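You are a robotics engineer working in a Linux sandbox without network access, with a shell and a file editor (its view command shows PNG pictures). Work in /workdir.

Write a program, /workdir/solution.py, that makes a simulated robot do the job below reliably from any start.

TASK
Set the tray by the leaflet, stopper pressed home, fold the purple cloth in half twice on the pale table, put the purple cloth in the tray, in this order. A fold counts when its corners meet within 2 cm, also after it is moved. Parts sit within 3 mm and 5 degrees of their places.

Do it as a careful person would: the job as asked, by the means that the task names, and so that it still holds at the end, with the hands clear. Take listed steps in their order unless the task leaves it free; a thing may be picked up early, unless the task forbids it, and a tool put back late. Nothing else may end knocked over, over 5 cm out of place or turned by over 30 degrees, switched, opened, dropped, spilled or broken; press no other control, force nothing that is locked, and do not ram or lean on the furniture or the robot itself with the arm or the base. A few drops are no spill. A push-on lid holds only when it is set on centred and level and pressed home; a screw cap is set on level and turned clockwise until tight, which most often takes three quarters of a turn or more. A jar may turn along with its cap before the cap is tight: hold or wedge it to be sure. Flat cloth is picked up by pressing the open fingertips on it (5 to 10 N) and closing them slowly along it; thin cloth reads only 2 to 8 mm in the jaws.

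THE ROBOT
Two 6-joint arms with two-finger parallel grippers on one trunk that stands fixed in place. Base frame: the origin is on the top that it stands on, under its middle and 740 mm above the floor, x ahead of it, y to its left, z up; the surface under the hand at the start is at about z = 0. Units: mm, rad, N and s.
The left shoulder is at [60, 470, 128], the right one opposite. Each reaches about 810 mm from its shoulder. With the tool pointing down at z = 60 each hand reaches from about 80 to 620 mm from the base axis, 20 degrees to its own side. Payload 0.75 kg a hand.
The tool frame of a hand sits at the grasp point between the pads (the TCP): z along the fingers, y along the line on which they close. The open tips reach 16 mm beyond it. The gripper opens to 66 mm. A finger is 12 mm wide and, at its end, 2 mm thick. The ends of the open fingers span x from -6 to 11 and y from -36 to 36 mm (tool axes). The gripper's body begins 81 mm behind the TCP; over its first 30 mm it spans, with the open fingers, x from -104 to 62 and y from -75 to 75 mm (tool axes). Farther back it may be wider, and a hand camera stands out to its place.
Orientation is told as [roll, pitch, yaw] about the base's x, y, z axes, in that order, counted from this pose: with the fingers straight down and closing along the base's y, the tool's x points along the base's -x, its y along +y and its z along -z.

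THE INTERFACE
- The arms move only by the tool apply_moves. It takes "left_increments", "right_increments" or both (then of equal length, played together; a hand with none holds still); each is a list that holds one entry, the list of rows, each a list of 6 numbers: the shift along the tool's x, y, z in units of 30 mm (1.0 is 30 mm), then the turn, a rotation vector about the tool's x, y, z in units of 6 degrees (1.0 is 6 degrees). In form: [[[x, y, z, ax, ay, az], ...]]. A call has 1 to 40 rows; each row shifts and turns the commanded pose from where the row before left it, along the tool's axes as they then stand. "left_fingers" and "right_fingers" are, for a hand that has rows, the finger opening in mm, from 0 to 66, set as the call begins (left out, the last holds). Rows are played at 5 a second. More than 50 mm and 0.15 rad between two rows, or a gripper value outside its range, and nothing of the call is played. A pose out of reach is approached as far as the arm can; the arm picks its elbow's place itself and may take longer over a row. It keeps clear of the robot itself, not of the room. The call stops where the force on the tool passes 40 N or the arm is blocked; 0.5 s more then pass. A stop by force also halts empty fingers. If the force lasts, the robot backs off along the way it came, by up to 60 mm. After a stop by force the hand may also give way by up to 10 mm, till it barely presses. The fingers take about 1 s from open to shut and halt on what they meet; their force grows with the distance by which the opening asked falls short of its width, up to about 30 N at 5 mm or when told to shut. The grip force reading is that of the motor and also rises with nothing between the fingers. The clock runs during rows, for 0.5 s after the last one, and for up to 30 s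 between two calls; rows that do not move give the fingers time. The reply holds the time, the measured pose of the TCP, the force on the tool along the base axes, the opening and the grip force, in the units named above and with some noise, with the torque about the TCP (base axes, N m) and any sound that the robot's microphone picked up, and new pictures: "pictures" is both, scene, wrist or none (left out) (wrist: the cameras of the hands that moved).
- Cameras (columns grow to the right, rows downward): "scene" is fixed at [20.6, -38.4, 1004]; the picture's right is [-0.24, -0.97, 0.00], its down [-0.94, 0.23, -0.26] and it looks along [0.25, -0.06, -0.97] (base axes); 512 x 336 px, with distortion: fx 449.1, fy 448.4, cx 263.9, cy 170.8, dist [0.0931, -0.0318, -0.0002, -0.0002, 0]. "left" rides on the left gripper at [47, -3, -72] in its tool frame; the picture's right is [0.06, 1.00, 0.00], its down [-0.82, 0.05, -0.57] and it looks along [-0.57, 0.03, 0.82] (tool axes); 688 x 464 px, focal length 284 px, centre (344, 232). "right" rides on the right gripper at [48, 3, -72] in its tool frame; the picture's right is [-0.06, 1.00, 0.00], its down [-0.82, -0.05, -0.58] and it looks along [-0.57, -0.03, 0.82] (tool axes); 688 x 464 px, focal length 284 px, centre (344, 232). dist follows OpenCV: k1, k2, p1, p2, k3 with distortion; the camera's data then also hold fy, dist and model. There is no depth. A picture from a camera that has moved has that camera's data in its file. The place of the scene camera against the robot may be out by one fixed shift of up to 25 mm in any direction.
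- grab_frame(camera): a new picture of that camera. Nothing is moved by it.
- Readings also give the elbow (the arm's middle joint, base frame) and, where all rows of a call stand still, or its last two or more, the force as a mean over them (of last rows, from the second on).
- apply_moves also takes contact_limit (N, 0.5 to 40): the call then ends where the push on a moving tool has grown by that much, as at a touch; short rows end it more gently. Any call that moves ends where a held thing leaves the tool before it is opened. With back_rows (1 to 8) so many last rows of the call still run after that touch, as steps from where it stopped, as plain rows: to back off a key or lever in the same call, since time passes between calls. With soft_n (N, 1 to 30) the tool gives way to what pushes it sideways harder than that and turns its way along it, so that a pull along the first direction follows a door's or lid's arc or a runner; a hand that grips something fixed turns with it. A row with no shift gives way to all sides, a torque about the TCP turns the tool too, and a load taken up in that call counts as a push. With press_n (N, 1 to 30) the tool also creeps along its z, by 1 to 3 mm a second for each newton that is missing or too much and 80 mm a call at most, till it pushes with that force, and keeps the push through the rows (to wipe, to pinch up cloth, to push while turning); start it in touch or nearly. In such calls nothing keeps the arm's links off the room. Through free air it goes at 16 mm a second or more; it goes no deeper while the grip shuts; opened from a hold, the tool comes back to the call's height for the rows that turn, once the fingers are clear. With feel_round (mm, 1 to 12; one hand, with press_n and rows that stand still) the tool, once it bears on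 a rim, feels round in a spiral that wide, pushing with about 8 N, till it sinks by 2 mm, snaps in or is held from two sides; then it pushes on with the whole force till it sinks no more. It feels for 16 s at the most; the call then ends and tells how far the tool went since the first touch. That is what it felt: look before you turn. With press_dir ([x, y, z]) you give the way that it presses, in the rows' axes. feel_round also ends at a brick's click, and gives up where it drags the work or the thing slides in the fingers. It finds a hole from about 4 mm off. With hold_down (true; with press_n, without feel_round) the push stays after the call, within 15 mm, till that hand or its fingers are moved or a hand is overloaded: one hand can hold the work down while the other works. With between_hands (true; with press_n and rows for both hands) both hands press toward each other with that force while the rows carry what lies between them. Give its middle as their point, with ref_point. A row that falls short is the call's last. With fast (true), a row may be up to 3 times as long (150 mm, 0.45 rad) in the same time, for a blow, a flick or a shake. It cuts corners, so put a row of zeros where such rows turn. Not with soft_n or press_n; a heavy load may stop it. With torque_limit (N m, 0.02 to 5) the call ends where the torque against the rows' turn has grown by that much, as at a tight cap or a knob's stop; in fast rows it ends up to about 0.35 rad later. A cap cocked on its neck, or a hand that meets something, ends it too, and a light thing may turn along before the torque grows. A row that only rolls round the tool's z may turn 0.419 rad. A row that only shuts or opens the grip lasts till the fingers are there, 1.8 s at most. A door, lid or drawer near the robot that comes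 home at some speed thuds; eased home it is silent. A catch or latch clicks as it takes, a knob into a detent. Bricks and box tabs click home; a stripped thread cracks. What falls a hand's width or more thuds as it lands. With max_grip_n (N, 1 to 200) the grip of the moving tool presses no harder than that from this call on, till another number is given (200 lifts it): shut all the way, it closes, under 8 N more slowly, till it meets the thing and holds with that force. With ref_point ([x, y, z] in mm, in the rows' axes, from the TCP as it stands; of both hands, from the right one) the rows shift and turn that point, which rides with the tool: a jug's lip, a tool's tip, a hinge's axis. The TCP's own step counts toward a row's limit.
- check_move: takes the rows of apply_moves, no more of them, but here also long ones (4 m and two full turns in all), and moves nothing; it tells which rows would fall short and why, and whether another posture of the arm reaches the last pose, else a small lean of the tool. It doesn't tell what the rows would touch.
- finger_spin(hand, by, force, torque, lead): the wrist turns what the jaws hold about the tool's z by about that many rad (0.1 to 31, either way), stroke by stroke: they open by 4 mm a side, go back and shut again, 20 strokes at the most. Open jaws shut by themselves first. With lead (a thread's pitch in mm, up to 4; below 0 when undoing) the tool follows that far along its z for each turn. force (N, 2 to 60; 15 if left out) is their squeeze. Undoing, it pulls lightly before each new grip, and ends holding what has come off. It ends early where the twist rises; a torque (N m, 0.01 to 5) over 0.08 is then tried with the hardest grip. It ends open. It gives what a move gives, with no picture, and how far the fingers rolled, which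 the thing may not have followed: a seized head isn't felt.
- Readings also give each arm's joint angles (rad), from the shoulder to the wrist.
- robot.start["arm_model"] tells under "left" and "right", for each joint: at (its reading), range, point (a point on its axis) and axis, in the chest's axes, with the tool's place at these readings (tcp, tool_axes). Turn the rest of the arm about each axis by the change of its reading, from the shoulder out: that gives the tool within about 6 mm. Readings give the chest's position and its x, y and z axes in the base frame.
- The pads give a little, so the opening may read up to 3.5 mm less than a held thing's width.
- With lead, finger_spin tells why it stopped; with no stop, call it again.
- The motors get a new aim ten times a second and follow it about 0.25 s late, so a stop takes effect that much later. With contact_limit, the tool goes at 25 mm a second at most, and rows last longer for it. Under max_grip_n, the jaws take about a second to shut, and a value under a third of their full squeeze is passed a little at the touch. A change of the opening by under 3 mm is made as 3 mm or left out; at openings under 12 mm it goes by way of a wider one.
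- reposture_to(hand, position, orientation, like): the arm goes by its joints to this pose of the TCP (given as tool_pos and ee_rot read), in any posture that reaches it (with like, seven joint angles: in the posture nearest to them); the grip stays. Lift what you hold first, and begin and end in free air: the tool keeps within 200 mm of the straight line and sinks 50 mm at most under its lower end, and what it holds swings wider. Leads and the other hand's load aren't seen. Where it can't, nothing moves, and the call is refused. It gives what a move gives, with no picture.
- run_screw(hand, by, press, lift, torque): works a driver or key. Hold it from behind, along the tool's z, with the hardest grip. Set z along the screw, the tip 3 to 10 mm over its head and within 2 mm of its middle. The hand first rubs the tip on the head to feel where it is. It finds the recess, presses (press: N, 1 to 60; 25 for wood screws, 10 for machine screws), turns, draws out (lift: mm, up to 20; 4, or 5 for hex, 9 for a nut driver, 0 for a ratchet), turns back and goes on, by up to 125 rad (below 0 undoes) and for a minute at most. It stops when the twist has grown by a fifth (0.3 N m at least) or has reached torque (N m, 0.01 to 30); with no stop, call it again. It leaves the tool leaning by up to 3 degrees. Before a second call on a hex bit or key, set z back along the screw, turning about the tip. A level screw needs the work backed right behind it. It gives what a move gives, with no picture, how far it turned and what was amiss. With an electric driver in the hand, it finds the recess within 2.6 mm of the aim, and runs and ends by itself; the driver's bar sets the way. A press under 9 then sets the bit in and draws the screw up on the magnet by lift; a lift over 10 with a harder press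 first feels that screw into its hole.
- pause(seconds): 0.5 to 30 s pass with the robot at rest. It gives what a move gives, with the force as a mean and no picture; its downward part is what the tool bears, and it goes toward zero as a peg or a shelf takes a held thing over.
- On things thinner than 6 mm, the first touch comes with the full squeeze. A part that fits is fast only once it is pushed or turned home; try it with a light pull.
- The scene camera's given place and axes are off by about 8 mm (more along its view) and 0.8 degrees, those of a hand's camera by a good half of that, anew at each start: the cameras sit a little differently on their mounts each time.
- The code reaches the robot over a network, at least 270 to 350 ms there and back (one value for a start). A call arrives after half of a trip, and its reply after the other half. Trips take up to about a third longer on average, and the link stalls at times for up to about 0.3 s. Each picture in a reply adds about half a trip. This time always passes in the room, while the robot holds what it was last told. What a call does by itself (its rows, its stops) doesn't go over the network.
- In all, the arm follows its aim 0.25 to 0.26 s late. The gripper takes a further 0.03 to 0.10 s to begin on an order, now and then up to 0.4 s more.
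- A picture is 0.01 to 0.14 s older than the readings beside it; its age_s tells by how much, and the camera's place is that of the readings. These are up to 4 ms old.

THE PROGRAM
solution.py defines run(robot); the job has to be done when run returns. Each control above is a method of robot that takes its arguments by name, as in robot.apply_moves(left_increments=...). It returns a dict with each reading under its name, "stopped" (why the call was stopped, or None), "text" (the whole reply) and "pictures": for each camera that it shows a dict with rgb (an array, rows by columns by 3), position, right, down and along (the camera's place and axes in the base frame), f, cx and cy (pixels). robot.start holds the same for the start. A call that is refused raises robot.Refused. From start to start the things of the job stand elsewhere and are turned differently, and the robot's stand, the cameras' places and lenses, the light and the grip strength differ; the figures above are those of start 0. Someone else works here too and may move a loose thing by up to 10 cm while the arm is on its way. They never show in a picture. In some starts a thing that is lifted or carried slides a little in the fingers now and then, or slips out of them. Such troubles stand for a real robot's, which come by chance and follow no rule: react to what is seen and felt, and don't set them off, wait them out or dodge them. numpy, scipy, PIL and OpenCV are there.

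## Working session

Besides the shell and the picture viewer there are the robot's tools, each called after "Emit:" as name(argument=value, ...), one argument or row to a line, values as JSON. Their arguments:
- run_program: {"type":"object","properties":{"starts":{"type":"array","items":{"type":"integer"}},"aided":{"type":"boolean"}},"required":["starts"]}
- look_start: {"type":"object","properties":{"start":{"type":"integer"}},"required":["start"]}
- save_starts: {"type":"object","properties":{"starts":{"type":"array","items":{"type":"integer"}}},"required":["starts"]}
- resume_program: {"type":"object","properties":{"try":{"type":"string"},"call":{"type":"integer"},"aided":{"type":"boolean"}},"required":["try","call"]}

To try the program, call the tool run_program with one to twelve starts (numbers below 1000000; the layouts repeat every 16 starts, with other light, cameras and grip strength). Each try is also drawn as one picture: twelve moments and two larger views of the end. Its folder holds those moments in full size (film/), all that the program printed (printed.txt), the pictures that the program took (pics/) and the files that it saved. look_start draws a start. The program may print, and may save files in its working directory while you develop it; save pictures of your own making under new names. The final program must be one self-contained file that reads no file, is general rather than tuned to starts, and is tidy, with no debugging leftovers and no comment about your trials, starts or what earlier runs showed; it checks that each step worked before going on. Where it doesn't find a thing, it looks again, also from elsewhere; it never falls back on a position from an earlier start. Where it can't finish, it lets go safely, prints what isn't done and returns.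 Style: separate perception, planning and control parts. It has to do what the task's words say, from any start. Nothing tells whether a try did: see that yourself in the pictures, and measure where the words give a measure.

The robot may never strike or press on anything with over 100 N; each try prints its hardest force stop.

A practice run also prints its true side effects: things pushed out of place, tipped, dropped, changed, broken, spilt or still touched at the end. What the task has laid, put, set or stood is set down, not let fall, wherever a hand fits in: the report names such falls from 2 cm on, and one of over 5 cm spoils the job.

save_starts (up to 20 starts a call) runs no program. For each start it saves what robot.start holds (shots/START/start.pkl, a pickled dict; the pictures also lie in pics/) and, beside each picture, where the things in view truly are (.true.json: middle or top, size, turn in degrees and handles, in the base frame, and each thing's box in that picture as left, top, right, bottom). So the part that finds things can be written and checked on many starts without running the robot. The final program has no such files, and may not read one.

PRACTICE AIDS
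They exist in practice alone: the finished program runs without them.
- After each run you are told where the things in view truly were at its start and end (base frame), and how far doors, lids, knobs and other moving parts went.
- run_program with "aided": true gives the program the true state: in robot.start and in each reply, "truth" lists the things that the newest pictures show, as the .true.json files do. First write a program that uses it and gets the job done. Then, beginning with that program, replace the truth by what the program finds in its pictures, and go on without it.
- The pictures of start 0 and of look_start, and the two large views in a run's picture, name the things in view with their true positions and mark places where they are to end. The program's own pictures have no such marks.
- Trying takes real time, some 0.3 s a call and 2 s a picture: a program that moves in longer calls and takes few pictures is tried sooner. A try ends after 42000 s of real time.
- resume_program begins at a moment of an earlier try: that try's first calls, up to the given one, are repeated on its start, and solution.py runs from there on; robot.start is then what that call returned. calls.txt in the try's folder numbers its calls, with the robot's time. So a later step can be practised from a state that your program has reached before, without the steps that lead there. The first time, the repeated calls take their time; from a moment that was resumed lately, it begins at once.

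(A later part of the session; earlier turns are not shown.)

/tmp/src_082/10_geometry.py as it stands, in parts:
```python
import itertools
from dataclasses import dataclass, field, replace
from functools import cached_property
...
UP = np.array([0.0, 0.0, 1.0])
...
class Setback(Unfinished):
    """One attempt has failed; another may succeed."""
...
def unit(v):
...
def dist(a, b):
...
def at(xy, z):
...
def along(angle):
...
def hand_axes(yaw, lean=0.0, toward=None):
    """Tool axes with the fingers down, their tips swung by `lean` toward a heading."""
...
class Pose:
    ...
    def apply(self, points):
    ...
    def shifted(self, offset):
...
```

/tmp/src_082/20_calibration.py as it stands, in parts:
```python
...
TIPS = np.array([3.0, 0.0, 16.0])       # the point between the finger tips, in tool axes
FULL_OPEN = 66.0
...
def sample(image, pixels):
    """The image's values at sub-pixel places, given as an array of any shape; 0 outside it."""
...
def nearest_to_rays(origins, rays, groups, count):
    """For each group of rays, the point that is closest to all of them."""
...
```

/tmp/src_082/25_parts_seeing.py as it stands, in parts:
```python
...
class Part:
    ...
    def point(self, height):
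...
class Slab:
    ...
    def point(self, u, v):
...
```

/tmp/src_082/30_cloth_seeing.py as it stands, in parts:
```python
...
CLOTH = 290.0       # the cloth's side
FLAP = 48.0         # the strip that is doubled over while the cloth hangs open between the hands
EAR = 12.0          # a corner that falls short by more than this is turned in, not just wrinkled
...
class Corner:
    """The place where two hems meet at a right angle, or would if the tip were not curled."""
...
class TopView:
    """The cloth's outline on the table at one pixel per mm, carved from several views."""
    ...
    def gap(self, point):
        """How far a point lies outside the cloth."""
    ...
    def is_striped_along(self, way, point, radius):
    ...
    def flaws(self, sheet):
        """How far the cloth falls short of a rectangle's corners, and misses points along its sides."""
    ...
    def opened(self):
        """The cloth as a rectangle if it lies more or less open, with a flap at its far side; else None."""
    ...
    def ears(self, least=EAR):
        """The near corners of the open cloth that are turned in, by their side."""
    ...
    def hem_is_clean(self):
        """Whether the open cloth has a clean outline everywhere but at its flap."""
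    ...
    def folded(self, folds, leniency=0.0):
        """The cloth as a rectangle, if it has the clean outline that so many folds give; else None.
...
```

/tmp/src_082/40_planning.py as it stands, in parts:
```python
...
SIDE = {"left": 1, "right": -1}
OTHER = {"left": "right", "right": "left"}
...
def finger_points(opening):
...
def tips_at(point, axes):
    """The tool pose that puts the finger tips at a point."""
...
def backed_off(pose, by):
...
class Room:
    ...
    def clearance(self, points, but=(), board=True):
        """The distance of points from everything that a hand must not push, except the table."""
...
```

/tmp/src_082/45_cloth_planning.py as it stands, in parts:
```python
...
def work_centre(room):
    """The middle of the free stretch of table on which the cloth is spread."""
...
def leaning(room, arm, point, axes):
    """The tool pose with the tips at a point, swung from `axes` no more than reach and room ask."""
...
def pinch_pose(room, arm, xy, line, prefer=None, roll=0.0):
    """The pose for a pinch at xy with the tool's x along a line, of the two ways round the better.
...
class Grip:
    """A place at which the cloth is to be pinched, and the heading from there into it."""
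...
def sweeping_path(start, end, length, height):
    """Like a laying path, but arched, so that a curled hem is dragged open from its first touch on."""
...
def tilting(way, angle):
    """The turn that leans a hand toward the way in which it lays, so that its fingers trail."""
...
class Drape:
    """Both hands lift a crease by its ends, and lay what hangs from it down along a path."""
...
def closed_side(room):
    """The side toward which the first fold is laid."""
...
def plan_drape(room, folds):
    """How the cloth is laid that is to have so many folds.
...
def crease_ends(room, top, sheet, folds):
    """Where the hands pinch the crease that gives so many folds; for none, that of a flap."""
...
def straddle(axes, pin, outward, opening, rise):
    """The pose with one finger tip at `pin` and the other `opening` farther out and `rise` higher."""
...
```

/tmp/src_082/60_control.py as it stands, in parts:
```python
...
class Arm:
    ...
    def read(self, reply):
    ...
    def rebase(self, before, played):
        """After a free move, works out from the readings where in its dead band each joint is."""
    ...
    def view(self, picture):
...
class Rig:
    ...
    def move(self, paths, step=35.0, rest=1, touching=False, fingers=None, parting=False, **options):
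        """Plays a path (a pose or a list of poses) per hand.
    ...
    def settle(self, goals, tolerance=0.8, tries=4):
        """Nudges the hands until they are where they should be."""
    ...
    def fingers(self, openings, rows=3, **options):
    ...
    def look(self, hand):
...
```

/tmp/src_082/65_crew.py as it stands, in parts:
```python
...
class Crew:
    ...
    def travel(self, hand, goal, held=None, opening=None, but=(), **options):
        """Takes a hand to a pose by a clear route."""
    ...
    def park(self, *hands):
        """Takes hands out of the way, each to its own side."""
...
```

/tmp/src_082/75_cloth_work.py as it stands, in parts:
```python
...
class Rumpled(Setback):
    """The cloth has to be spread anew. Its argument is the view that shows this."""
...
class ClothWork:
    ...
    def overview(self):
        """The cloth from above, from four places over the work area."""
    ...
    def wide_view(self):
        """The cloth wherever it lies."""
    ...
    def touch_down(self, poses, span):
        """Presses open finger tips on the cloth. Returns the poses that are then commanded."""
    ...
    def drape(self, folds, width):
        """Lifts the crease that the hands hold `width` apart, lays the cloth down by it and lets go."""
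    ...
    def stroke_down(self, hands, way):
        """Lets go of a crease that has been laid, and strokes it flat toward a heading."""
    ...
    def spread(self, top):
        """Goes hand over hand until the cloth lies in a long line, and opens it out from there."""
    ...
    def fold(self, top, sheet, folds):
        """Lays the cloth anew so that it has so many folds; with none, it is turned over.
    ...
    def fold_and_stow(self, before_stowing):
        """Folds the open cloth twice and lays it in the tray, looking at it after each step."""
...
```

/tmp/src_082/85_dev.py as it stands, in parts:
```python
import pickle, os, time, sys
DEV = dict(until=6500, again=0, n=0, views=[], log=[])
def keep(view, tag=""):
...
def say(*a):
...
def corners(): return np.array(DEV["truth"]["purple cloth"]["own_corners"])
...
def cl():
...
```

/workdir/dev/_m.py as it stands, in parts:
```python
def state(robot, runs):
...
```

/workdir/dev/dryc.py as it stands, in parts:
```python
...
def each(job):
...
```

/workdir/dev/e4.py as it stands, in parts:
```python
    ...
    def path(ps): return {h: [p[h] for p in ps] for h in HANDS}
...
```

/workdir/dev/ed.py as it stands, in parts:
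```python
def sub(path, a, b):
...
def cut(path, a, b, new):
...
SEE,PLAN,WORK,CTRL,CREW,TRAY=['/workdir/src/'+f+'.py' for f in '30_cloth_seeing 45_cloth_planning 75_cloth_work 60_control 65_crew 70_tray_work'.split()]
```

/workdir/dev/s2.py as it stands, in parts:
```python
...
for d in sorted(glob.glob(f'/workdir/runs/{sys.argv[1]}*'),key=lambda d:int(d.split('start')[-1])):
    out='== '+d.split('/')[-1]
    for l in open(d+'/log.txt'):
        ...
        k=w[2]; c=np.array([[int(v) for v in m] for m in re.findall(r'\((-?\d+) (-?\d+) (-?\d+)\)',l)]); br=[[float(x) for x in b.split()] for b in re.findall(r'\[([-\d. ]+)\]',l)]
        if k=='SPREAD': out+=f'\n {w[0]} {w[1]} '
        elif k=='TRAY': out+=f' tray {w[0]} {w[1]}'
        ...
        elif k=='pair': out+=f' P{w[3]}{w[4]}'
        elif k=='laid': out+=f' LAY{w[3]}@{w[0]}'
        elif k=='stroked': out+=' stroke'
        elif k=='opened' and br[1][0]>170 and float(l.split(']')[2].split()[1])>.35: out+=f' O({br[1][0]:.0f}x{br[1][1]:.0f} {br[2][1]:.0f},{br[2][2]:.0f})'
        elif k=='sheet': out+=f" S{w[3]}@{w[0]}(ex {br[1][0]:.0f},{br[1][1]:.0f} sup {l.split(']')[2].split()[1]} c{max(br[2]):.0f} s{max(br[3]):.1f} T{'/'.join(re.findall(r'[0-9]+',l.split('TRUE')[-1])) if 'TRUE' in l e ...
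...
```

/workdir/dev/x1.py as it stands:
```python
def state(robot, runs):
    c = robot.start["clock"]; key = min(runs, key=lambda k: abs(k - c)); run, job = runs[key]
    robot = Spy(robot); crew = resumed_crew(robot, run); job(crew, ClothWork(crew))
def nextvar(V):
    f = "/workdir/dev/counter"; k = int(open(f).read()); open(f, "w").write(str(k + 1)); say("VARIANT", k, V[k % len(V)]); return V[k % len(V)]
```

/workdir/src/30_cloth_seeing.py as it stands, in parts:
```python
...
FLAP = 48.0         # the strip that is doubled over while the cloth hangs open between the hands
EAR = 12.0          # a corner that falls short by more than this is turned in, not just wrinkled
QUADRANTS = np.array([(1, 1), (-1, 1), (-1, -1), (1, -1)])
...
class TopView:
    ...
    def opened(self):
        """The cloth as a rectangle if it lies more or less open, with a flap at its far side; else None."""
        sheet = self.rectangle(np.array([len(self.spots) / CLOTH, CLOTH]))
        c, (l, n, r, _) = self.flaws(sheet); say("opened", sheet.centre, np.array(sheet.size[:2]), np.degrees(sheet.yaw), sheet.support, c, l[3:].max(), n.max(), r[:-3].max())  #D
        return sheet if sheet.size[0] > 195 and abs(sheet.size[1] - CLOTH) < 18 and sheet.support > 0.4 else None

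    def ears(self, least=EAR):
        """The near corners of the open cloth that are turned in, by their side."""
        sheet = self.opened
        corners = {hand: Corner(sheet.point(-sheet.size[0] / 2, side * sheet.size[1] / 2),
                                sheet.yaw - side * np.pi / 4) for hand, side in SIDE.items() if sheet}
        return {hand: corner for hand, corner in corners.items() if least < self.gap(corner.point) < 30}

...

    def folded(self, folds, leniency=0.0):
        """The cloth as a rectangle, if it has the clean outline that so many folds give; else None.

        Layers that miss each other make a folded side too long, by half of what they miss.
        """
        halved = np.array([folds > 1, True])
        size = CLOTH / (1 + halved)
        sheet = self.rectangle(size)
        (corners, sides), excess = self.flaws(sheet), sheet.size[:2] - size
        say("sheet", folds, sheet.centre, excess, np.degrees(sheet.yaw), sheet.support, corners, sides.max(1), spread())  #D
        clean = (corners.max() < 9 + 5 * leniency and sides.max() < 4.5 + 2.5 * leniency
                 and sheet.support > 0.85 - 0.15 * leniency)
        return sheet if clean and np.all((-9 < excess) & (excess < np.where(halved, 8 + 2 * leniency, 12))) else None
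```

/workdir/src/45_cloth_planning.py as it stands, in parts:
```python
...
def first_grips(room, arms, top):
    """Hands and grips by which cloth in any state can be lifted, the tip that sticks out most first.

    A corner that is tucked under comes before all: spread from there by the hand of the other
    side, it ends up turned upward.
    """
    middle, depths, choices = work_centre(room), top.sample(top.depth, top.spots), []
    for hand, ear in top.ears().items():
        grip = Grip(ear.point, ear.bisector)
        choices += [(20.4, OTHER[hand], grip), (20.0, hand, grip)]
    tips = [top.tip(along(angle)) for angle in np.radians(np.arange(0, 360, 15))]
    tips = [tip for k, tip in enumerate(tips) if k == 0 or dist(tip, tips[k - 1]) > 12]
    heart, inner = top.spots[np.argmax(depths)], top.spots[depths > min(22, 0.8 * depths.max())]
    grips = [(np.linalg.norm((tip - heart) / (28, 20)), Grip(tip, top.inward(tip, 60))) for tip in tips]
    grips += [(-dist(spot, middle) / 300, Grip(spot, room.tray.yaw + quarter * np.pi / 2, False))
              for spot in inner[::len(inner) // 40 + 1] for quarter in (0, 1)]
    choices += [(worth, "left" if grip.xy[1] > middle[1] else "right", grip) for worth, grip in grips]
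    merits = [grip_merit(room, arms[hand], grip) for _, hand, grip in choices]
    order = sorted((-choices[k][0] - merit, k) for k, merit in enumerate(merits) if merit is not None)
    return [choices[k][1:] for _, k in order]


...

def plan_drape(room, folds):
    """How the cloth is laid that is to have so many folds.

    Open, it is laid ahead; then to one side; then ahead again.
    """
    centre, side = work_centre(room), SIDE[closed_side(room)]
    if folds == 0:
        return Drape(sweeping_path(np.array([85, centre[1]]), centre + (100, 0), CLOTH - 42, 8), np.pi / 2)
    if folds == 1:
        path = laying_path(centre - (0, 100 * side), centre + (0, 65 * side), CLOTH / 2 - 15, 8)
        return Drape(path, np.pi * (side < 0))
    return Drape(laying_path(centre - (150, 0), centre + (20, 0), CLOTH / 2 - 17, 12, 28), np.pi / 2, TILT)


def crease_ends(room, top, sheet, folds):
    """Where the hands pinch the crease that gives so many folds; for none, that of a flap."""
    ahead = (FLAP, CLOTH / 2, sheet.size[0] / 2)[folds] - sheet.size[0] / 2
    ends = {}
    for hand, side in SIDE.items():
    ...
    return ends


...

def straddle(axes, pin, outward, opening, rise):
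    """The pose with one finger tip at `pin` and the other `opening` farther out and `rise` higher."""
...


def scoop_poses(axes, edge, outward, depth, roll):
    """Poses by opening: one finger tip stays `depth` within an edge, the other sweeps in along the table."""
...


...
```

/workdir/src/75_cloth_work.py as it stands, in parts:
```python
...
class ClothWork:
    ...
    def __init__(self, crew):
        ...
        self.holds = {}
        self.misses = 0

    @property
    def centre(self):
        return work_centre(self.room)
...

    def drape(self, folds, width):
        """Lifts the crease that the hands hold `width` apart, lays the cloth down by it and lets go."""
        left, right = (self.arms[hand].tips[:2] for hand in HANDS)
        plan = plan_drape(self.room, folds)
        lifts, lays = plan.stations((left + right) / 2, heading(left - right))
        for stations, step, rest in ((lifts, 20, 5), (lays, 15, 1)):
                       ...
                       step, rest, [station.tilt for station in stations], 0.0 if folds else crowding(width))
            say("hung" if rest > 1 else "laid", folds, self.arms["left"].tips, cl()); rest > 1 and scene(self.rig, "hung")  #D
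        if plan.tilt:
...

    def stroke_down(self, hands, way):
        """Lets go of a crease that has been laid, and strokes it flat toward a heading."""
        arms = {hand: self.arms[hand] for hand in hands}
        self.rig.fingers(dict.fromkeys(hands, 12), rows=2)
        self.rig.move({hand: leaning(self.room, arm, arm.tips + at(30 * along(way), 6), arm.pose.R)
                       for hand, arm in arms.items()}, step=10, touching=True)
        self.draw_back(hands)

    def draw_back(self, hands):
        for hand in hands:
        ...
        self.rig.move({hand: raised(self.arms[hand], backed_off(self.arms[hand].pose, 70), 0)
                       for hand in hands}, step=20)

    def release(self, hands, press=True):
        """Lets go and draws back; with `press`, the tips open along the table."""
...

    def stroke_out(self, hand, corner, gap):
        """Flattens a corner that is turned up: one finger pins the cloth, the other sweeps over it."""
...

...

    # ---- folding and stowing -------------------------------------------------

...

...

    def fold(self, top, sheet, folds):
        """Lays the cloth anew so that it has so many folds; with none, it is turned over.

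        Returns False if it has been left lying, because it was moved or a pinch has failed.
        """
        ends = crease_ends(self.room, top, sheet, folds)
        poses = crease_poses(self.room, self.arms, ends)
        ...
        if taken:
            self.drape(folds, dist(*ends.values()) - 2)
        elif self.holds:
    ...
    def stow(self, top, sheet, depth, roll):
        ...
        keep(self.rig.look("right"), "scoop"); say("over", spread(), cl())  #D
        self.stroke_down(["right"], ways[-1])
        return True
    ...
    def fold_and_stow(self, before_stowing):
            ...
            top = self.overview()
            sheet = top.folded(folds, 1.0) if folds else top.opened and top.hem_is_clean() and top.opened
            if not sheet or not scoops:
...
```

```bash
cd /workdir; cat dev/ed.py; python3 - <<'E'
exec(open('dev/ed.py').read())
sub(SEE,"EAR = 12.0          # a corner that falls short by more than this is turned in, not just wrinkled","EAR = 9.0           # a corner that falls short by more than this is curled")
s=open(SEE).read()
a,b=s.index("    def ears(self, least=EAR):"),s.index("    def folded(self, folds")
s=s[:a]+'''    def free_corners(self, laid):
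        """By their side, the corners that trail when the open cloth is laid ahead (1) or back (-1)."""
        sheet = self.opened
        return {hand: Corner(sheet.point(-laid * sheet.size[0] / 2, side * sheet.size[1] / 2),
                             sheet.yaw + np.arctan2(-side, laid)) for hand, side in SIDE.items()}

    def bluntness(self, laid):
        return max(self.gap(corner.point) for corner in self.free_corners(laid).values())

    def hems_are_straight(self, laid):
        """Whether the open cloth's hems are straight everywhere but at its flap."""
        one, free, other, _ = self.flaws(replace(self.opened, yaw=self.opened.yaw + np.pi * (laid < 0)))[1]
        return max(*one[3:], *free, *other[:-3]) < 7.5 and -9 < self.opened.size[1] - CLOTH < 12

'''+s[b:]
s=s.replace("with a flap at its far side; else None","with a flap at one side; else None")
s+='''

def standing_tip(views, corner):
    """The tip of a corner that is curled upward, from views across the cloth; None if it is not."""
    outward, cameras = -along(corner.bisector), np.array([view.camera.p for view in views])
    shadows = np.array([at(TopView([view], 0.0).tip(outward, corner.point, 60), 0) for view in views])
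    tip = nearest_to_rays(cameras, unit(shadows - cameras), np.zeros(len(views), int), 1)[0]
    beyond, aside = (tip[:2] - corner.point) @ np.array([outward, along(corner.bisector + np.pi / 2)]).T
    say("TIP", np.array([beyond, aside, tip[2]]), true_tip(corner))  #D
    return tip if 7.5 < tip[2] < 35 and beyond + tip[2] > -7 and abs(aside) < 11 else None
'''
open(SEE,'w').write(s)
open('src/86_common.py','a').write('''def true_tip(corner):
    if not (DEV.get("truth") or {}).get("purple cloth"): return ""
    c = corners(); t = c[np.argmin(np.linalg.norm(c[:, :2] - corner.point, axis=1))]
    return np.array([*((t[:2] - corner.point) @ along(corner.bisector + np.array([np.pi, np.pi / 2])).T), t[2]])
''')
sub(PLAN,'''the tip that sticks out most first.

    A corner that is tucked under comes before all: spread from there by the hand of the other
    side, it ends up turned upward.
    """
    middle, depths, choices = work_centre(room), top.sample(top.depth, top.spots), []
    for hand, ear in top.ears().items():
        grip = Grip(ear.point, ear.bisector)
        choices += [(20.4, OTHER[hand], grip), (20.0, hand, grip)]
''','''the tip that sticks out most first."""
    middle, depths = work_centre(room), top.sample(top.depth, top.spots)
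''')
sub(PLAN,'''    choices += [(worth, "left"''','''    choices = [(worth, "left"''')
sub(PLAN,'''def plan_drape(room, folds):
    """How the cloth is laid that is to have so many folds.

    Open, it is laid ahead; then to one side; then ahead again.
    """
    centre, side = work_centre(room), SIDE[closed_side(room)]
    if folds == 0:
        return Drape(sweeping_path(np.array([85, centre[1]]), centre + (100, 0), CLOTH - 42, 8), np.pi / 2)
''','''def plan_drape(room, folds, way):
    """How the cloth is laid that is to have so many folds.

    Open, it is laid ahead (way 1) or back (-1); with one fold, to one side; with two, ahead.
    """
    centre, side = work_centre(room), SIDE[closed_side(room)]
    if folds == 0:
        start = np.array([85 if way > 0 else min(centre[0] + 190, room.leaflet.foot - 45), centre[1]])
        return Drape(sweeping_path(start, centre + (100 * way, 0), CLOTH - 42, 8), np.pi / 2)
''')
sub(PLAN,'''def crease_ends(room, top, sheet, folds):
    """Where the hands pinch the crease that gives so many folds; for none, that of a flap."""
    ahead = (FLAP, CLOTH / 2, sheet.size[0] / 2)[folds] - sheet.size[0] / 2
''','''def crease_ends(room, top, sheet, folds, laid):
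    """Where the hands pinch the crease that gives so many folds; for none, that of a flap."""
    ahead = laid * ((FLAP, CLOTH / 2, sheet.size[0] / 2)[folds] - sheet.size[0] / 2)
''')
sub(PLAN,'''def scoop_poses(''','''def bending_poses(room, arm, corner, tip):
    """Poses to take a standing corner by its faces, bend it back over the hanging cloth, and lay it down.

    A sharp bend sets in the cloth. It is undone only by bending well past flat.
    """
    outward = corner.bisector + np.pi
    foot = at(tip[:2] - np.clip(16 - tip[2], 0, 8) * along(outward), max(tip[2] - 11, 3))
    axes = pinch_pose(room, arm, foot[:2], outward + np.pi / 2)[0].R
    return [leaning(room, arm, foot + at(out * along(outward), up), tilting(outward, tilt) @ axes)
            for out, up, tilt in ((0, 0, 0), (-10, 25, 0.4), (-68, 80, 1.2), (-15, 35, 0.7), (2, 2, 0.6))]


def scoop_poses(''')
sub(WORK,'''    def drape(self, folds, width):''','''    def drape(self, folds, width, way=1):''')
sub(WORK,'''        plan = plan_drape(self.room, folds)
''','''        plan, self.laid = plan_drape(self.room, folds, way), way
''')
sub(WORK,'''say("hung" if rest > 1 else "laid", folds, ''','''say("hung" if rest > 1 else "laid", folds, way, ''')
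sub(WORK,'''        self.misses = 0

    @property''','''        self.misses = 0
        self.laid = 1

    @property''')
sub(WORK,'''        self.rig.fingers(dict.fromkeys(hands, 12), rows=2)
        self.rig.move({hand: leaning(self.room, arm, arm.tips + at(30 * along(way), 6), arm.pose.R)
                       for hand, arm in arms.items()}, step=10, touching=True)
        self.draw_back(hands)

    def draw_back(self, hands):''','''        self.rig.fingers({hand: max(arm.opening + 9, 12) for hand, arm in arms.items()}, rows=2)
        self.rig.move({hand: leaning(self.room, arm, arm.tips + at(30 * along(way), 6), arm.pose.R)
                       for hand, arm in arms.items()}, step=10, touching=True)
        self.draw_back(hands, dict.fromkeys(hands, 22))

    def draw_back(self, hands, fingers=None):''')
sub(WORK,'''                       for hand in hands}, step=20)

    def release''','''                       for hand in hands}, step=20, fingers=fingers)

    def release''')
s=open(WORK).read()
a,b=s.index("    def stroke_out("),s.index("    # ---- folding and stowing")
s=s[:a]+'''    # ---- smoothing -----------------------------------------------------------

    def stroke_out(self, hand, corner, gap):
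        """Opens a corner that is turned over: one finger pins the cloth, the other sweeps outward."""
        arm, outward = self.arms[hand], corner.bisector + np.pi
        pin = at(corner.point - max(gap + 40, 2 * gap + 18) * along(outward), 0)
        axes = pinch_pose(self.room, arm, pin[:2], outward + np.pi / 2)[0].R
        poses = {opening: straddle(axes, pin, outward, opening, 3) for opening in (16, 30, 42, 54, FULL_OPEN)}
        push = self.touch_down({hand: poses[16]}, 16)[hand].p - poses.pop(16).p
        for opening, pose in poses.items():
            self.rig.move({hand: pose.shifted(push)}, fingers={hand: opening}, touching=True)
        self.rig.move({hand: backed_off(arm.pose, 30)}, step=15, touching=True)
        arm.rebase(None, None)
        say("stroked", cl())  #D

    def bend_back(self, hand, corner, tip):
        """Takes the curl out of a corner whose tip stands up."""
        arm = self.arms[hand]
        grip, *path = bending_poses(self.room, arm, corner, tip)
        self.crew.travel(hand, grip.shifted(30 * UP), opening=36)
        self.rig.settle({hand: grip.shifted(30 * UP)}, 1.0, 2)
        self.rig.move({hand: grip}, step=10, touching=True)
        self.rig.fingers({hand: 0}, rows=2)
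        self.rig.fingers({hand: 0}, rows=2)
        say("grabbed", arm.opening, arm.tips - grip.apply(TIPS)); keep(self.rig.look(hand), "ear")  #D
        if arm.opening > 0.5:
            self.rig.move({hand: path[:2]}, step=10, rest=2, touching=True)
            keep(self.rig.look(hand), "ear")  #D
            self.rig.move({hand: path[2:]}, step=10, touching=True)
        self.rig.fingers({hand: 14}, rows=2)
        self.rig.move({hand: backed_off(arm.pose, 60)}, step=15, touching=True)
        arm.rebase(None, None)
        say("bent", true_tip(corner))  #D

    def straighten(self, hand, corner, gap):
        """Flattens a corner that falls short by `gap`, provided that it is curled upward."""
        self.crew.park(OTHER[hand])
        if gap > 28:
            self.stroke_out(hand, corner, gap)
        if gap > 14:
            self.stroke_out(hand, corner, min(gap, 24))
        yaw = pinch_pose(self.room, self.arms[hand], corner.point, corner.bisector + np.pi / 2)[1]
        stands = [at(corner.point + inward * along(corner.bisector) + 20 * along(yaw), 45) for inward in (118, 52)]
        tip = standing_tip([self.crew.look(hand, leaning(self.room, self.arms[hand], stand, hand_axes(yaw)),
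                                           opening=FULL_OPEN) for stand in stands], corner)
        if tip is not None:
            self.bend_back(hand, corner, tip)

    def open_view(self):
        """An overview of the cloth lying open. It folds well only if the first fold runs along the stripes."""
        top = self.overview()
        if not (top.opened and top.is_striped_along(np.pi / 2, top.opened.centre, 150)
                and top.bluntness(self.laid) < 45):
            raise Rumpled(top)
        return top

    def straightened_view(self):
        """An overview of the open cloth, after its free corners have been flattened as far as they can be."""
        top = self.open_view()
        if top.bluntness(self.laid) < EAR:
            return top
        for hand, corner in top.free_corners(self.laid).items():
            if top.gap(corner.point) >= EAR:
                self.straighten(hand, corner, top.gap(corner.point))
        return self.open_view()

    def smooth(self):
        """Turns the open cloth over until its free hem and the one on its flap have both been seen clean.

        A hem with a corner that is curled under is next laid the other way, which turns it up.
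        """
        flap_is_clean = flap_is_curled = False
        for turns in range(14):
            top = self.straightened_view()
            curled = self.laid > 0 and top.bluntness(1) > EAR + 1 + turns / 3
            clean = self.laid > 0 and not curled and top.hems_are_straight(1)
            if clean and flap_is_clean and top.opened.size[0] > CLOTH - FLAP - 13:
                return top
            if turns > 3 and not (top.hems_are_straight(self.laid) or curled or self.laid < 0):
                raise Rumpled(top)
            if self.fold(top, top.opened, 0, -1 if flap_is_curled else 1):
                flap_is_clean, flap_is_curled = clean, curled
        raise Rumpled(self.overview())

'''+s[b:]
open(WORK,'w').write(s)
sub(WORK,'''    def fold(self, top, sheet, folds):
        """Lays the cloth anew so that it has so many folds; with none, it is turned over.
''','''    def fold(self, top, sheet, folds, way=1):
        """Lays the cloth anew so that it has so many folds; with none, ahead (way 1) or back (-1).
''')
sub(WORK,"crease_ends(self.room, top, sheet, folds)","crease_ends(self.room, top, sheet, folds, self.laid)")
sub(WORK,"self.drape(folds, dist(*ends.values()) - 2)","self.drape(folds, dist(*ends.values()) - 2, way)")
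sub(WORK,"sheet = top.folded(folds, 1.0) if folds else top.opened and top.hem_is_clean() and top.opened","sheet = top.folded(folds, 1.0) if folds else top.opened and top.hems_are_straight(1) and top.opened")
E
grep -n "ears()\|hem_is_clean" src/* dev/dc*.py; cat > dev/x13.py <<'E'
def job(crew, w):
    w.fold_and_stow(lambda: None); say("DONE", spread(), cl())
def run(robot):
    state(robot, {1062: ("082_start102", job), 1016: ("082_start99", job), 1335: ("082_start98", job)})
E
python3 - <<'E'
s=open('/workdir/dev/s2.py').read()
s=s.replace("""out+=f' LAY{w[3]}@{w[0]}'""","""out+=f" LAY{w[3]}{'-' if w[4]=='-1' else ''}@{w[0]}" """)
s=s.replace("        elif k=='stroked'","""        elif k=='TIP': out+=' tip'+'/'.join(f'({b[0]:.0f},{b[1]:.0f},{b[2]:.0f})' for b in br)
        elif k=='grabbed': out+=f' grab{w[3]}'
        elif k=='bent' and br: out+=f'>({br[0][0]:.0f},{br[0][1]:.0f},{br[0][2]:.0f})'
        elif k=='stroked'""")
s=s.replace("O({br[1][0]:.0f}x{br[1][1]:.0f} {br[2][1]:.0f},{br[2][2]:.0f})'","O({br[1][0]:.0f}x{br[1][1]:.0f} {br[2][1-back]:.0f},{br[2][2+back]:.0f})'").replace("        if k=='SPREAD'","        if k=='laid': back=int(w[4]=='-1')\n        if k=='SPREAD'").replace("    out='== '","    back=0; out='== '")
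open('/workdir/dev/s2.py','w').write(s)
E
cat dev/x1.py dev/x13.py > dev/_m.py; ./build.sh dev/_m.py; sed -n 1,60p dev/dc2.py
```

```text
def sub(path, a, b):
    s=open(path).read(); assert s.count(a)==1,(path,a,s.count(a)); open(path,'w').write(s.replace(a,b))
def cut(path, a, b, new):
    s=open(path).read(); i=s.index(a); j=s.index(b,i); open(path,'w').write(s[:i]+new+s[j:])
SEE,PLAN,WORK,CTRL,CREW,TRAY=['/workdir/src/'+f+'.py' for f in '30_cloth_seeing 45_cloth_planning 75_cloth_work 60_control 65_crew 70_tray_work'.split()]
exec(open('/workdir/dev/dryc.py').read())
def job(cw):
    cw.spread(cw.wide_view())
    top = cw.overview(); s = top.opened
    for h, side in SIDE.items(): cw.stroke_out(h, Corner(s.point(-s.size[0] / 2, side * s.size[1] / 2), s.yaw - side * np.pi / 4), 15)
    return cw.fold_and_stow(lambda: None)
each(job)
```

Emit:
resume_program(
  try="082_start102",
  call=380,
  aided=true,
)

```text
start 102: the program ran to its end; ended at 1685 s after 246 calls; force stops 0; side effects: none; picture: runs/086_start102/film.png
truly, at the start (base frame, mm): compress tray middle [289.0, -338.0, 11.0], turned -94.0 degrees; teal flask middle [332.0, 104.0, 36.0], turned 133.0 degrees; dipping bowl middle [149.0, 269.0, 25.0], turned 61.0 degrees; cork stopper middle [290.0, 248.0, 21.0], turned -93.0 degrees; purple cloth middle [324.0, -19.0, 17.0], its own corners [[377.0, -7.0, 3.0], [376.0, -104.0, 1.0], [297.0, 26.0, 27.0], [298.0, 79.0, 4.0]], 25% lying open; pale table top [285.0, -60.0, 0.0], turned -90.0 degrees; tray top [293.0, -294.0, 8.0], turned -94.0 degrees; small board middle [280.0, 248.0, 10.0], turned -93.0 degrees; leaflet middle [578.0, -62.0, 133.0], turned -89.0 degrees; yellow t-shirt middle [273.0, 445.0,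 35.0], its own corners (two of the hem, then the upper outer ends) [[212.0, 443.0, 2.0], [270.0, 448.0, 1.0], [307.0, 352.0, 1.0], [230.0, 516.0, 1.0]], the middle of its top edge [357.0, 431.0, 2.0], 19% lying open
truly, at the end (base frame, mm): compress tray middle [290.0, -338.0, 11.0], turned -94.0 degrees; teal flask middle [335.0, -444.0, 44.0], turned -4.0 degrees; dipping bowl middle [238.0, -437.0, 29.0], turned -10.0 degrees; cork stopper middle [335.0, -444.0, 81.0], turned 164.0 degrees; purple cloth middle [293.0, -284.0, 11.0], its own corners [[234.0, -207.0, 16.0], [233.0, -211.0, 20.0], [228.0, -215.0, 9.0], [231.0, -208.0, 9.0]], 26% lying open; pale table top [285.0, -60.0, 0.0], turned -90.0 degrees; tray top [293.0, -294.0, 8.0], turned -94.0 degrees; yellow t-shirt middle [273.0, 445.0, 35.0], its own corners (two of the hem, then the upper outer ends) [[212.0, 443.0, 2.0], [270.0, 448.0, 1.0], [307.0, 352.0, 1.0], [230.0, 516.0, 1.0]], the middle of its top edge [357.0, 431.0, 2.0], 19% lying open; small board middle [279.0, 249.0, 10.0], turned -93.0 degrees; leaflet middle [578.0, -62.0, 133.0], turned -89.0 degrees
```

```bash
cd /workdir; python3 dev/s2.py 086; python3 dev/ears.py 086 f; tail -3 runs/086_start102/log.txt; python3 dev/ev.py 086_start102 'Tover|Ttray'
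```

```text
== 086_start102 O(234x290 2,20) stroke tip(-21,-0,1)/(-29,-8,1) O(234x290 2,22) LAY0@31 O(235x288 24,1) stroke tip(-23,22,3)/(-41,5,2) O(235x288 26,1) LAY0-@66 O(235x290 6,11) tip(-11,5,10)/(-15,6,12) grab1.2>(-10,7,11) O(254x290 6,7) LAY0-@104 O(245x294 21,3) stroke tip(-14,1,17)/(-14,-1,19) grab1.2>(2,-0,6) O(247x294 3,4) LAY0@149 O(249x292 -1,3) LAY0@168 O(231x292 3,5) LAY1@187 S1@193(ex 9,-8 sup 0.901 c9 s4.5 T3/16/298) LAY2@217 S2@222(ex 8,2 sup 0.9 c10 s2.4 T6/9/15) scoop2.4 S2@246(ex 2,2 sup 0.94 c4 s3.1 T6/8/13) !DONE TRUE pairs 6 8 max 13 cloth (234 -207 16) (!
== 086_start102 L2:g2(-7,-0,z6) R1:g20(23,16,z1) FR0:g8(23,2,z1) FL3:g17(6,40,z14) s L2:g2(-6,-1,z6) R1:g22(26,15,z1) FR0:g8(23,2,z1) FL3:g18(6,40,z14) | R0:g1(-5,-1,z5) L3:g24(30,21,z1) FL2:g4(60,2,z6) FR1:g2(22,5,z3) s R0:g1(-6,-1,z5) L3:g26(33,25,z2) FL2:g4(59,2,z6) FR1:g2(23,5,z3) | L3:g10(-7,35,z4) R0:g8(25,-1,z2) FR1:g11(15,6,z12) FL2:g6(9,-3,z1) L3:g14(12,36,z4) R0:g20(45,-1,z2) FR1:g7(11,2,z11) FL2:g6(9,-2,z1) | L2:g-1(36,-3,z5) R1:g9(43,6,z5) FL3:g21(27,23,z16) FR0:g3(10,-1,z5) s L2:g0(36,-2,z5) R1:g8(44,5,z5) FR0:g4(9,-1,z5) FL3:g3(1,1,z6) | L2:g-1(-2,-4,z5) R1:g3(-2,1,z1) FR0:g6(10,4,z1) FL3:g5(-16,26,z3) | L3:g3(-1,-3,z1) R0:g5(-0,1,z6) FL2:g6(51,-4,z9) FR1:g7(33,8,z2)
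246 t=1685 tray cloth (234 -207 16) (233 -211 20) (228 -215 9) (231 -208 9) open 0.26 top 22
246 t=1685 sheet 2 [301 -286] [2.0 2.5] -3.85 0.94 [-1.4 3.6 -1.4 2.1] [1.8 3.1 1.9 1.7] TRUE pairs 6 8 max 13
246 t=1685 DONE TRUE pairs 6 8 max 13 cloth (234 -207 16) (233 -211 20) (228 -215 9) (231 -208 9) open 0.26 top 22
```

View /workdir/v/a.png

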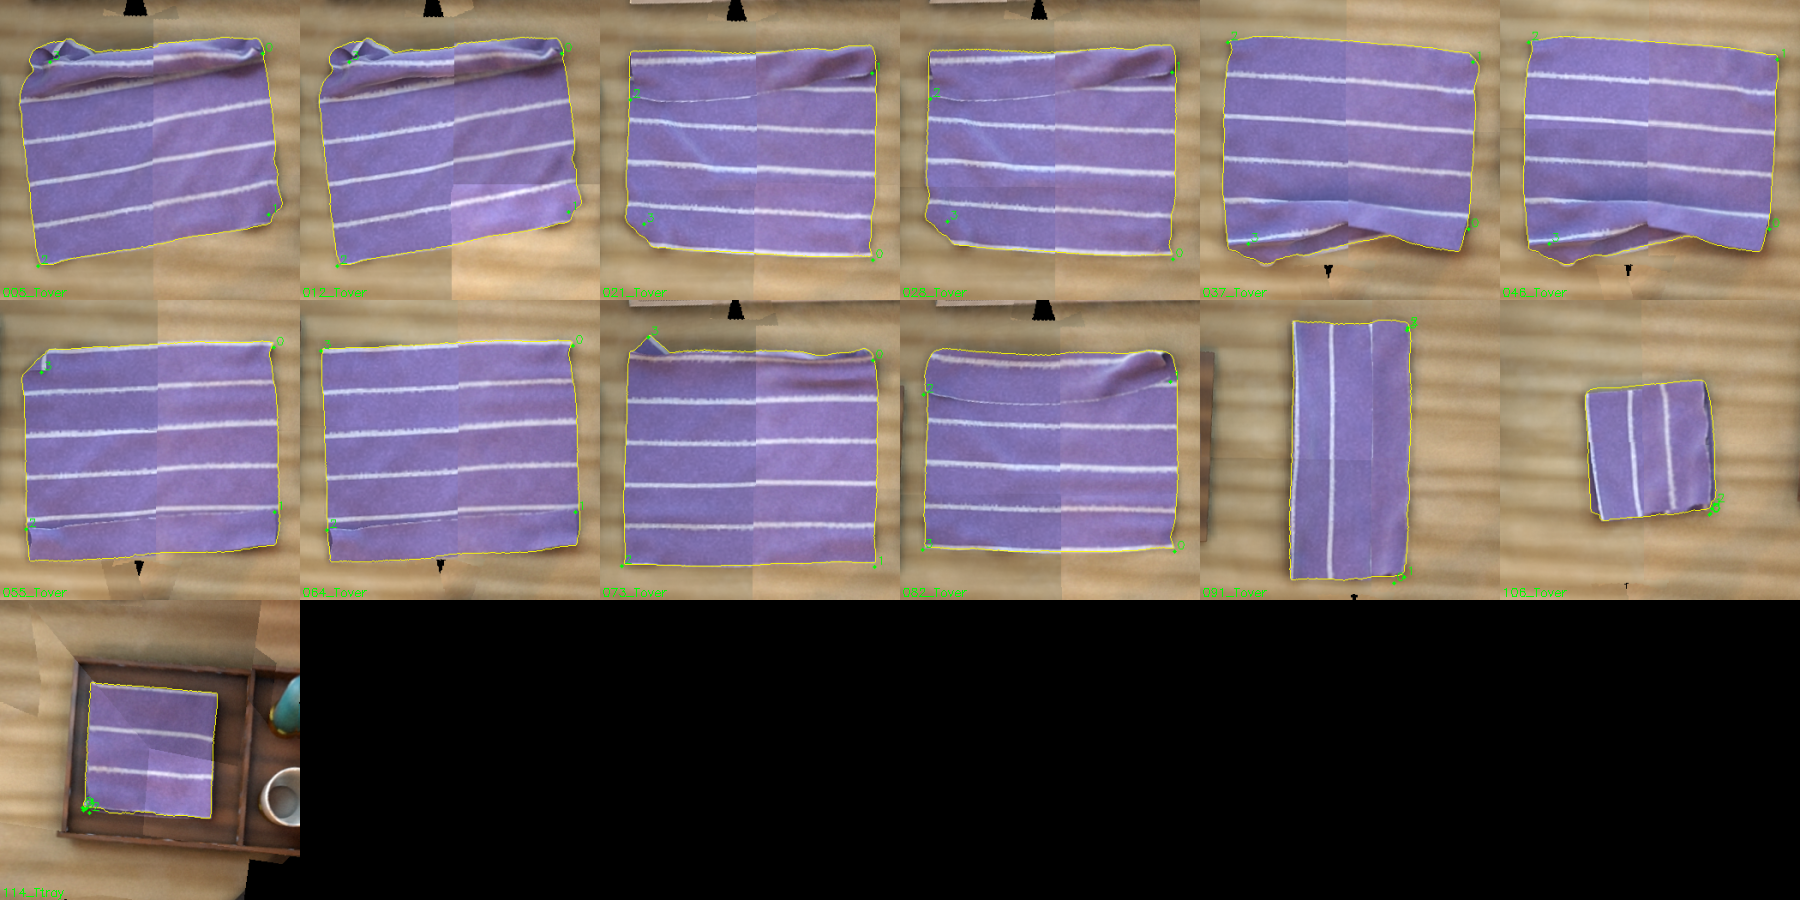

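```bash
cd /workdir
cat dev/dryc.py | head -70; cat > dev/dc2.py <<'E'
exec(open('/workdir/dev/dryc.py').read())
def standing_tip(views, corner): return at(corner.point + 14 * along(corner.bisector), 15)
def job(cw):
    cw.spread(cw.wide_view())
    for way in (-1, -1, 1, 1):
        top = cw.overview()
        if way == cw.laid == -1 or way == cw.laid == 1:
            for h, c in top.free_corners(cw.laid).items(): cw.straighten(h, c, 35)
            top = cw.overview()
        cw.fold(top, top.opened, 0, way)
    return cw.fold_and_stow(lambda: None)
each(job)
E
```

```text
import sys; __name__ = "x"
exec(open('/workdir/dev/dry.py').read())
def show_top(*a, **k): pass
def scene(*a): pass
_TV = TopView
def fake_top(poly):
    t = _TV.__new__(_TV); m = np.zeros(_TV.SIZE, np.uint8); cv2.fillPoly(m, [(np.array(poly) - _TV.CORNER)[:, ::-1].astype(np.int32)], 1)
    t.cloth = m > 0; t.bare = ~t.cloth; t.depth = ndimage.distance_transform_edt(t.cloth) - ndimage.distance_transform_edt(t.bare); t.outline = max(cv2.findContours(m, 0, 1)[0], key=len)[:, 0, ::-1] + _TV.CORNER; return t
POLY = [None]; LEN = [355, 1]; WEAVE = [np.pi / 4]; RNG = np.random.default_rng(1)
def TopView(views, level=0, d=0): return fake_top(POLY[0])
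DEV["clock"] = 0
def wrapm(name, after=None, before=None):
    f = getattr(ClothWork, name)
    def g(s, *a, **k):
        before and before(s, *a, **k); r = f(s, *a, **k); after and after(s, *a, **k); return r
    setattr(ClothWork, name, g)
def box(c, u, v, yaw=0.0): s = Slab((0, 0, 0), np.array(c, float), yaw); return [s.point(a * u, b * v) for a, b in QUADRANTS]
def a1(s, paths, *a, **k):
    h = list(paths)[0]; y = s.centre[1]
    if len(paths) == 1 and abs(paths[h][-1][2] - 50) < 1: p = s.arms[h].tips[:2]; d = SIDE[h]; L = LEN[0]; POLY[0] = p + np.array([(0, 0), (70, (70 - L) * d), (0, -L * d), (-70, (70 - L) * d)] if LEN[1] else [(0, 0), (40, (90 - L) * d), (22, -L * d), (-22, -L * d), (-40, (90 - L) * d)])
    if len(paths) == 2 and abs(paths[h][-1][2] - 20) < 1: e = paths[h][-1][0]; w = LEN[0] / 2 + 38; POLY[0] = [(e, y + w), (e - max(w, 200) * np.sign(e - 250), y), (e, y - w)]; WEAVE[0] = -SIDE[h] * np.sign(e - 250) * np.pi / 4
_TV.weave = lambda s, p, r: (np.pi / 2 if r > 100 else WEAVE[0]) + RNG.uniform(-.05, .05)
def a3(s, folds, width):
    d = plan_drape(s.room, folds); d.end = d.path[-1][:2]; u = along(d.way); n = (120, 73, 73)[folds]
    POLY[0] = box(d.end + ((60, 60, 36)[folds] - n) * u, *((120, 145), (145, 73), (73, 73))[folds], RNG.uniform(-.08, .08))
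def a4(s, *a): b = s.room.compartment; POLY[0] = box(b.centre, 73, 73, b.yaw)
def a5(s, *a): s.arms["right"].opening = 3.8
wrapm("carry", a1); wrapm("drape", a3); wrapm("stow", a4); wrapm("scoop", a5)
def hands_gap(crew):
    a, b = (crew.arms[h].pose.apply(hand_points(crew.arms[h].opening)) for h in HANDS); return cKDTree(a).query(b)[0].min()
def watch(crew):
    send = crew.rig._send; worst = [999, 999]
    def f(rows, fingers=None, **o):
        n = len(next(iter(rows.values())))
        for k in range(n):
            r = send({h: v[k:k + 1] for h, v in rows.items()}, fingers, **o)
            if k % 2 == 0 or k == n - 1:
                c = culprit(crew); g = hands_gap(crew), c[0]
                for i in (0, 1):
                    if g[i] < worst[i]: worst[i] = round(g[i]); worst.append((i, [q.name for q in traceback.extract_stack() if q.name not in ("g", "f", "move", "each", "<module>", "job", "fold_and_stow")] + [c[1:]]))
        return r
    crew.rig._send = f; return worst
def ready(k):
    crew, T = fake_crew(k); w = TrayWork.__new__(TrayWork); w.room = crew.room
    for s in SEATS: crew.room.parts[s] = w.home(s)
    POLY[0] = np.array(T["purple cloth"]["corners"])[:, :2]; crew.park(*HANDS); crew.room.cloth = None; return crew
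def each(job):
  for k in eval(sys.argv[1]):
    try:
        crew = ready(k); worst = watch(crew); cw = ClothWork(crew); r = job(cw)
        print(k, "ok", r, cw.centre, crew.rig.robot.rows, worst[:2], [[w[1] for w in worst[2:] if w[0] == i][-1] for i in (0, 1) if worst[i] < (22, 8)[i]])
    except Exception as e: print(k, "EXC", repr(e), [f.name + ":" + str(f.lineno) for f in traceback.extract_tb(e.__traceback__) if f.name != "g"][2:])
def culprit(crew):
    r = crew.room; out = []
    for h, a in crew.arms.items():
        P = a.pose.apply(hand_points(a.opening))
        d = dict(table=a.pose.apply(HAND_BODY)[:, 2].min() - 8, pole=(np.hypot(P[:, 0], P[:, 1]) - np.where(P[:, 2] < 110, 48, 28)).min(), leaf=r.leaflet.distance(P).min(), tray=np.maximum(r.tray.distance(P), -r.compartment.aside(P)).min(), parts=min(p.distance(P).min() for p in r.parts.values()), board=r.board.distance(P).min() if r.board else 999, shirt=r.shirt.distance(P).min() if r.shirt else 999)
        k = min(d, key=d.get); out.append((d[k], h, k, a.tips.round()))
    return min(out, key=lambda o: o[0])
```

```bash
cd /workdir; sed -i 's/^def a3(s, folds, width):/def a3(s, folds, width, way=1):/; s/plan_drape(s.room, folds);/plan_drape(s.room, folds, way);/' dev/dryc.py; nproc; for k in 0 1 2 3; do (timeout 560 python3 dev/dc2.py "range($k,16,4)" q > /tmp/dc_$k.txt 2>&1 &) ; done; sleep 5; while pgrep -f dc2.py >/dev/null; do sleep 3; done; cat /tmp/dc_?.txt | sort -n | cut -c1-330
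```

```text
2
0 ok None [275. -35.] 3885 [21, 1] [['fold', 'drape', 'carry', ('left', 'pole', array([141.,  65., 138.]))], ['stow', 'stroke_down', ('right', 'tray', array([ 314., -404.,   13.]))]]
1 ok None [275.  -5.] 3892 [22, 9] []
2 ok None [275.  -5.] 3897 [22, 9] []
3 ok None [275. -10.] 3901 [23, 9] []
4 ok None [275. -50.] 3890 [22, 6] [['straighten', 'bend_back', 'fingers', ('left', 'board', array([340.,  89.,   6.]))]]
5 ok None [275. -55.] 3897 [23, 5] [['straighten', 'bend_back', 'fingers', ('left', 'board', array([340.,  84.,   6.]))]]
6 ok None [275.   5.] 3888 [22, 11] []
7 ok None [275.  20.] 3888 [22, 9] []
8 ok None [275.   0.] 3903 [22, 11] []
9 ok None [275.  20.] 3901 [22, 5] [['straighten', 'bend_back', 'fingers', ('right', 'tray', array([ 347., -115.,    6.]))]]
10 ok None [275. -10.] 3895 [23, 7] [['straighten', 'bend_back', 'fingers', ('right', 'tray', array([ 347., -145.,    6.]))]]
11 ok None [275.  10.] 3905 [22, 11] []
12 ok None [275. -60.] 3909 [23, 2] [['straighten', 'bend_back', 'fingers', ('left', 'board', array([214.,  84.,   6.]))]]
13 ok None [275.   0.] 3899 [21, 9] [['fold', 'drape', 'carry', ('right', 'pole', array([141., -76., 125.]))]]
14 ok None [270.6 -10. ] 3875 [23, 7] [['straighten', 'bend_back', 'fingers', ('right', 'tray', array([ 340., -147.,    6.]))]]
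15 ok None [275. -10.] 3894 [23, 3] [['straighten', 'bend_back', 'fingers', ('right', 'tray', array([ 345., -147.,    6.]))]]
```

```bash
cd /workdir; sed -n '/^def finger_points/,/^def tips_at/p;/^class Room/,/def free_spots/p' src/40_planning.py
```

```text
def finger_points(opening):
    finger = FINGER + (0, opening / 2, 0)
    return np.concatenate([finger, finger * (1, -1, 1)])


def hand_points(opening):
    return np.concatenate([finger_points(opening), HAND_BODY])


def tips_at(point, axes):
class Room:
    """What is known to be on the table."""
    leaflet: Leaflet
    tray: Slab = None
    board: Slab = None
    shirt: Heap = None
    cloth: Heap = None
    parts: dict = field(default_factory=dict)

    def clearance(self, points, but=(), board=True):
        """The distance of points from everything that a hand must not push, except the table."""
        pole = np.hypot(points[..., 0], points[..., 1]) - np.where(points[..., 2] < 110, 48, 28)
        things = [self.leaflet, board and self.board, self.shirt]
        things += [part for shape, part in self.parts.items() if shape not in but]
        return np.min([pole, self.tray_distance(points)]
                      + [thing.distance(points) for thing in things if thing], axis=0)

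    def tray_distance(self, points):
        """The distance of points from the tray's walls and floor."""
        wells = self.compartment, Slab((84, 198, TRAY_FLOOR), self.tray.point(102, 0), self.tray.yaw)
        within, z = -np.min([well.aside(points) for well in wells], axis=0), points[..., 2]
        to_wall = np.hypot(within, np.maximum(z - self.tray.size[2], 0))
        return np.where(within > 0, np.minimum(to_wall, z - TRAY_FLOOR + 2), self.tray.distance(points))

    @property
    def compartment(self):
        """The tray's large compartment, which is for the cloth."""
        return Slab((198, 198, TRAY_FLOOR), self.tray.point(-45, 0), self.tray.yaw)

    def may_hold(self, points):
        """Whether a part can be at these points."""
        return ((self.leaflet.distance(points) > 5) & (np.hypot(*points.T[:2]) > 58)
                & (self.shirt.distance(points) > -1))

    def level(self, xy):
        """The height of the surface that a part at xy rests on."""
        return max(BOARD_TOP * (self.board.aside(xy) < 0), TRAY_FLOOR * (self.tray.aside(xy) < 0))

    def free_spots(self, xs, ys, but=(), cloth=True):
```

```bash
cd /workdir; python3 - <<'E'
exec(open('dev/ed.py').read())
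cut(PLAN,"def straddle(","def bending_poses(",'''def check_room(room, pose, opening):
    if room.clearance(pose.apply(finger_points(opening))).min() < 1:
        raise Setback("there is no room for the fingers")


def stroking_poses(room, arm, corner, gap):
    """Poses by opening: one finger tip pins the cloth behind a turned-over corner, the other skims outward."""
    outward, poses = corner.bisector + np.pi, {}
    pin = at(corner.point - max(gap + 40, 2 * gap + 18) * along(outward), 0)
    axes = pinch_pose(room, arm, pin[:2], outward + np.pi / 2)[0].R
    for opening in (16, 30, 42, 54, FULL_OPEN):
        slope = tilting(outward, -3 / opening)
        poses[opening] = tips_at(pin + slope @ at(opening / 2 * along(outward), 0), slope @ axes)
    check_room(room, poses[FULL_OPEN], FULL_OPEN)
    return poses


''')
sub(PLAN,'''    return [leaning(room, arm, foot + at(out * along(outward), up), tilting(outward, tilt) @ axes)
            for out, up, tilt in ((0, 0, 0), (-10, 25, 0.4), (-68, 80, 1.2), (-15, 35, 0.7), (2, 2, 0.6))]
''','''    poses = [leaning(room, arm, foot + at(out * along(outward), up), tilting(outward, tilt) @ axes)
             for out, up, tilt in ((0, 0, 0), (-10, 25, 0.4), (-68, 80, 1.2), (-15, 35, 0.7), (2, 2, 0.55))]
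    check_room(room, poses[0], 36)
    check_room(room, poses[-1], 12)
    return poses
''')
cut(WORK,"        arm, outward = self.arms[hand], corner.bisector + np.pi\n        pin","            self.rig.move({hand: pose.shifted(push)}",'''        arm = self.arms[hand]
        (span, first), *steps = stroking_poses(self.room, arm, corner, gap).items()
        push = self.touch_down({hand: first}, span)[hand].p - first.p
        for opening, pose in steps:
''')
sub(WORK,"self.rig.fingers({hand: 14}, rows=2)","self.rig.fingers({hand: 12}, rows=2)")
sub(WORK,'''                self.straighten(hand, corner, top.gap(corner.point))
''','''                with suppress(Setback):
                    self.straighten(hand, corner, top.gap(corner.point))
''')
sub('src/10_geometry.py',"from dataclasses","from contextlib import suppress\nfrom dataclasses")
sub(WORK,"def stroke_down(self, hands, way):","def stroke_down(self, hands, way, length=30):")
sub(WORK,"arm.tips + at(30 * along(way), 6)","arm.tips + at(length * along(way), 6)")
sub(WORK,'''self.stroke_down(["right"], ways[-1])''','''self.stroke_down(["right"], ways[-1], 24)''')
sub(PLAN,'''        raise Setback("there is no room for the fingers")''','''        say("NOTE", "no room")  #D
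        raise Setback("there is no room for the fingers")''')
sub('src/85_dev.py',"until=6500","until=3500")
E
timeout 500 python3 dev/dc2.py "[0,12]" q | cut -c1-300; python3 make.py light; rm -rf /tmp/src_087; cp -r src /tmp/src_087
```

```text
0 ok None [275. -35.] 3887 [21, 6] [['fold', 'drape', 'carry', ('left', 'pole', array([141.,  65., 138.]))], ['stow', 'stroke_down', 'draw_back', ('right', 'tray', array([ 311., -399.,   26.]))]]
12 ok None [275. -60.] 3903 [23, 5] [['spread', 'open_out', 'lay_diagonal', 'release', 'fingers', ('right', 'tray', array([ 406., -221.,   20.]))]]
3094 lines
```

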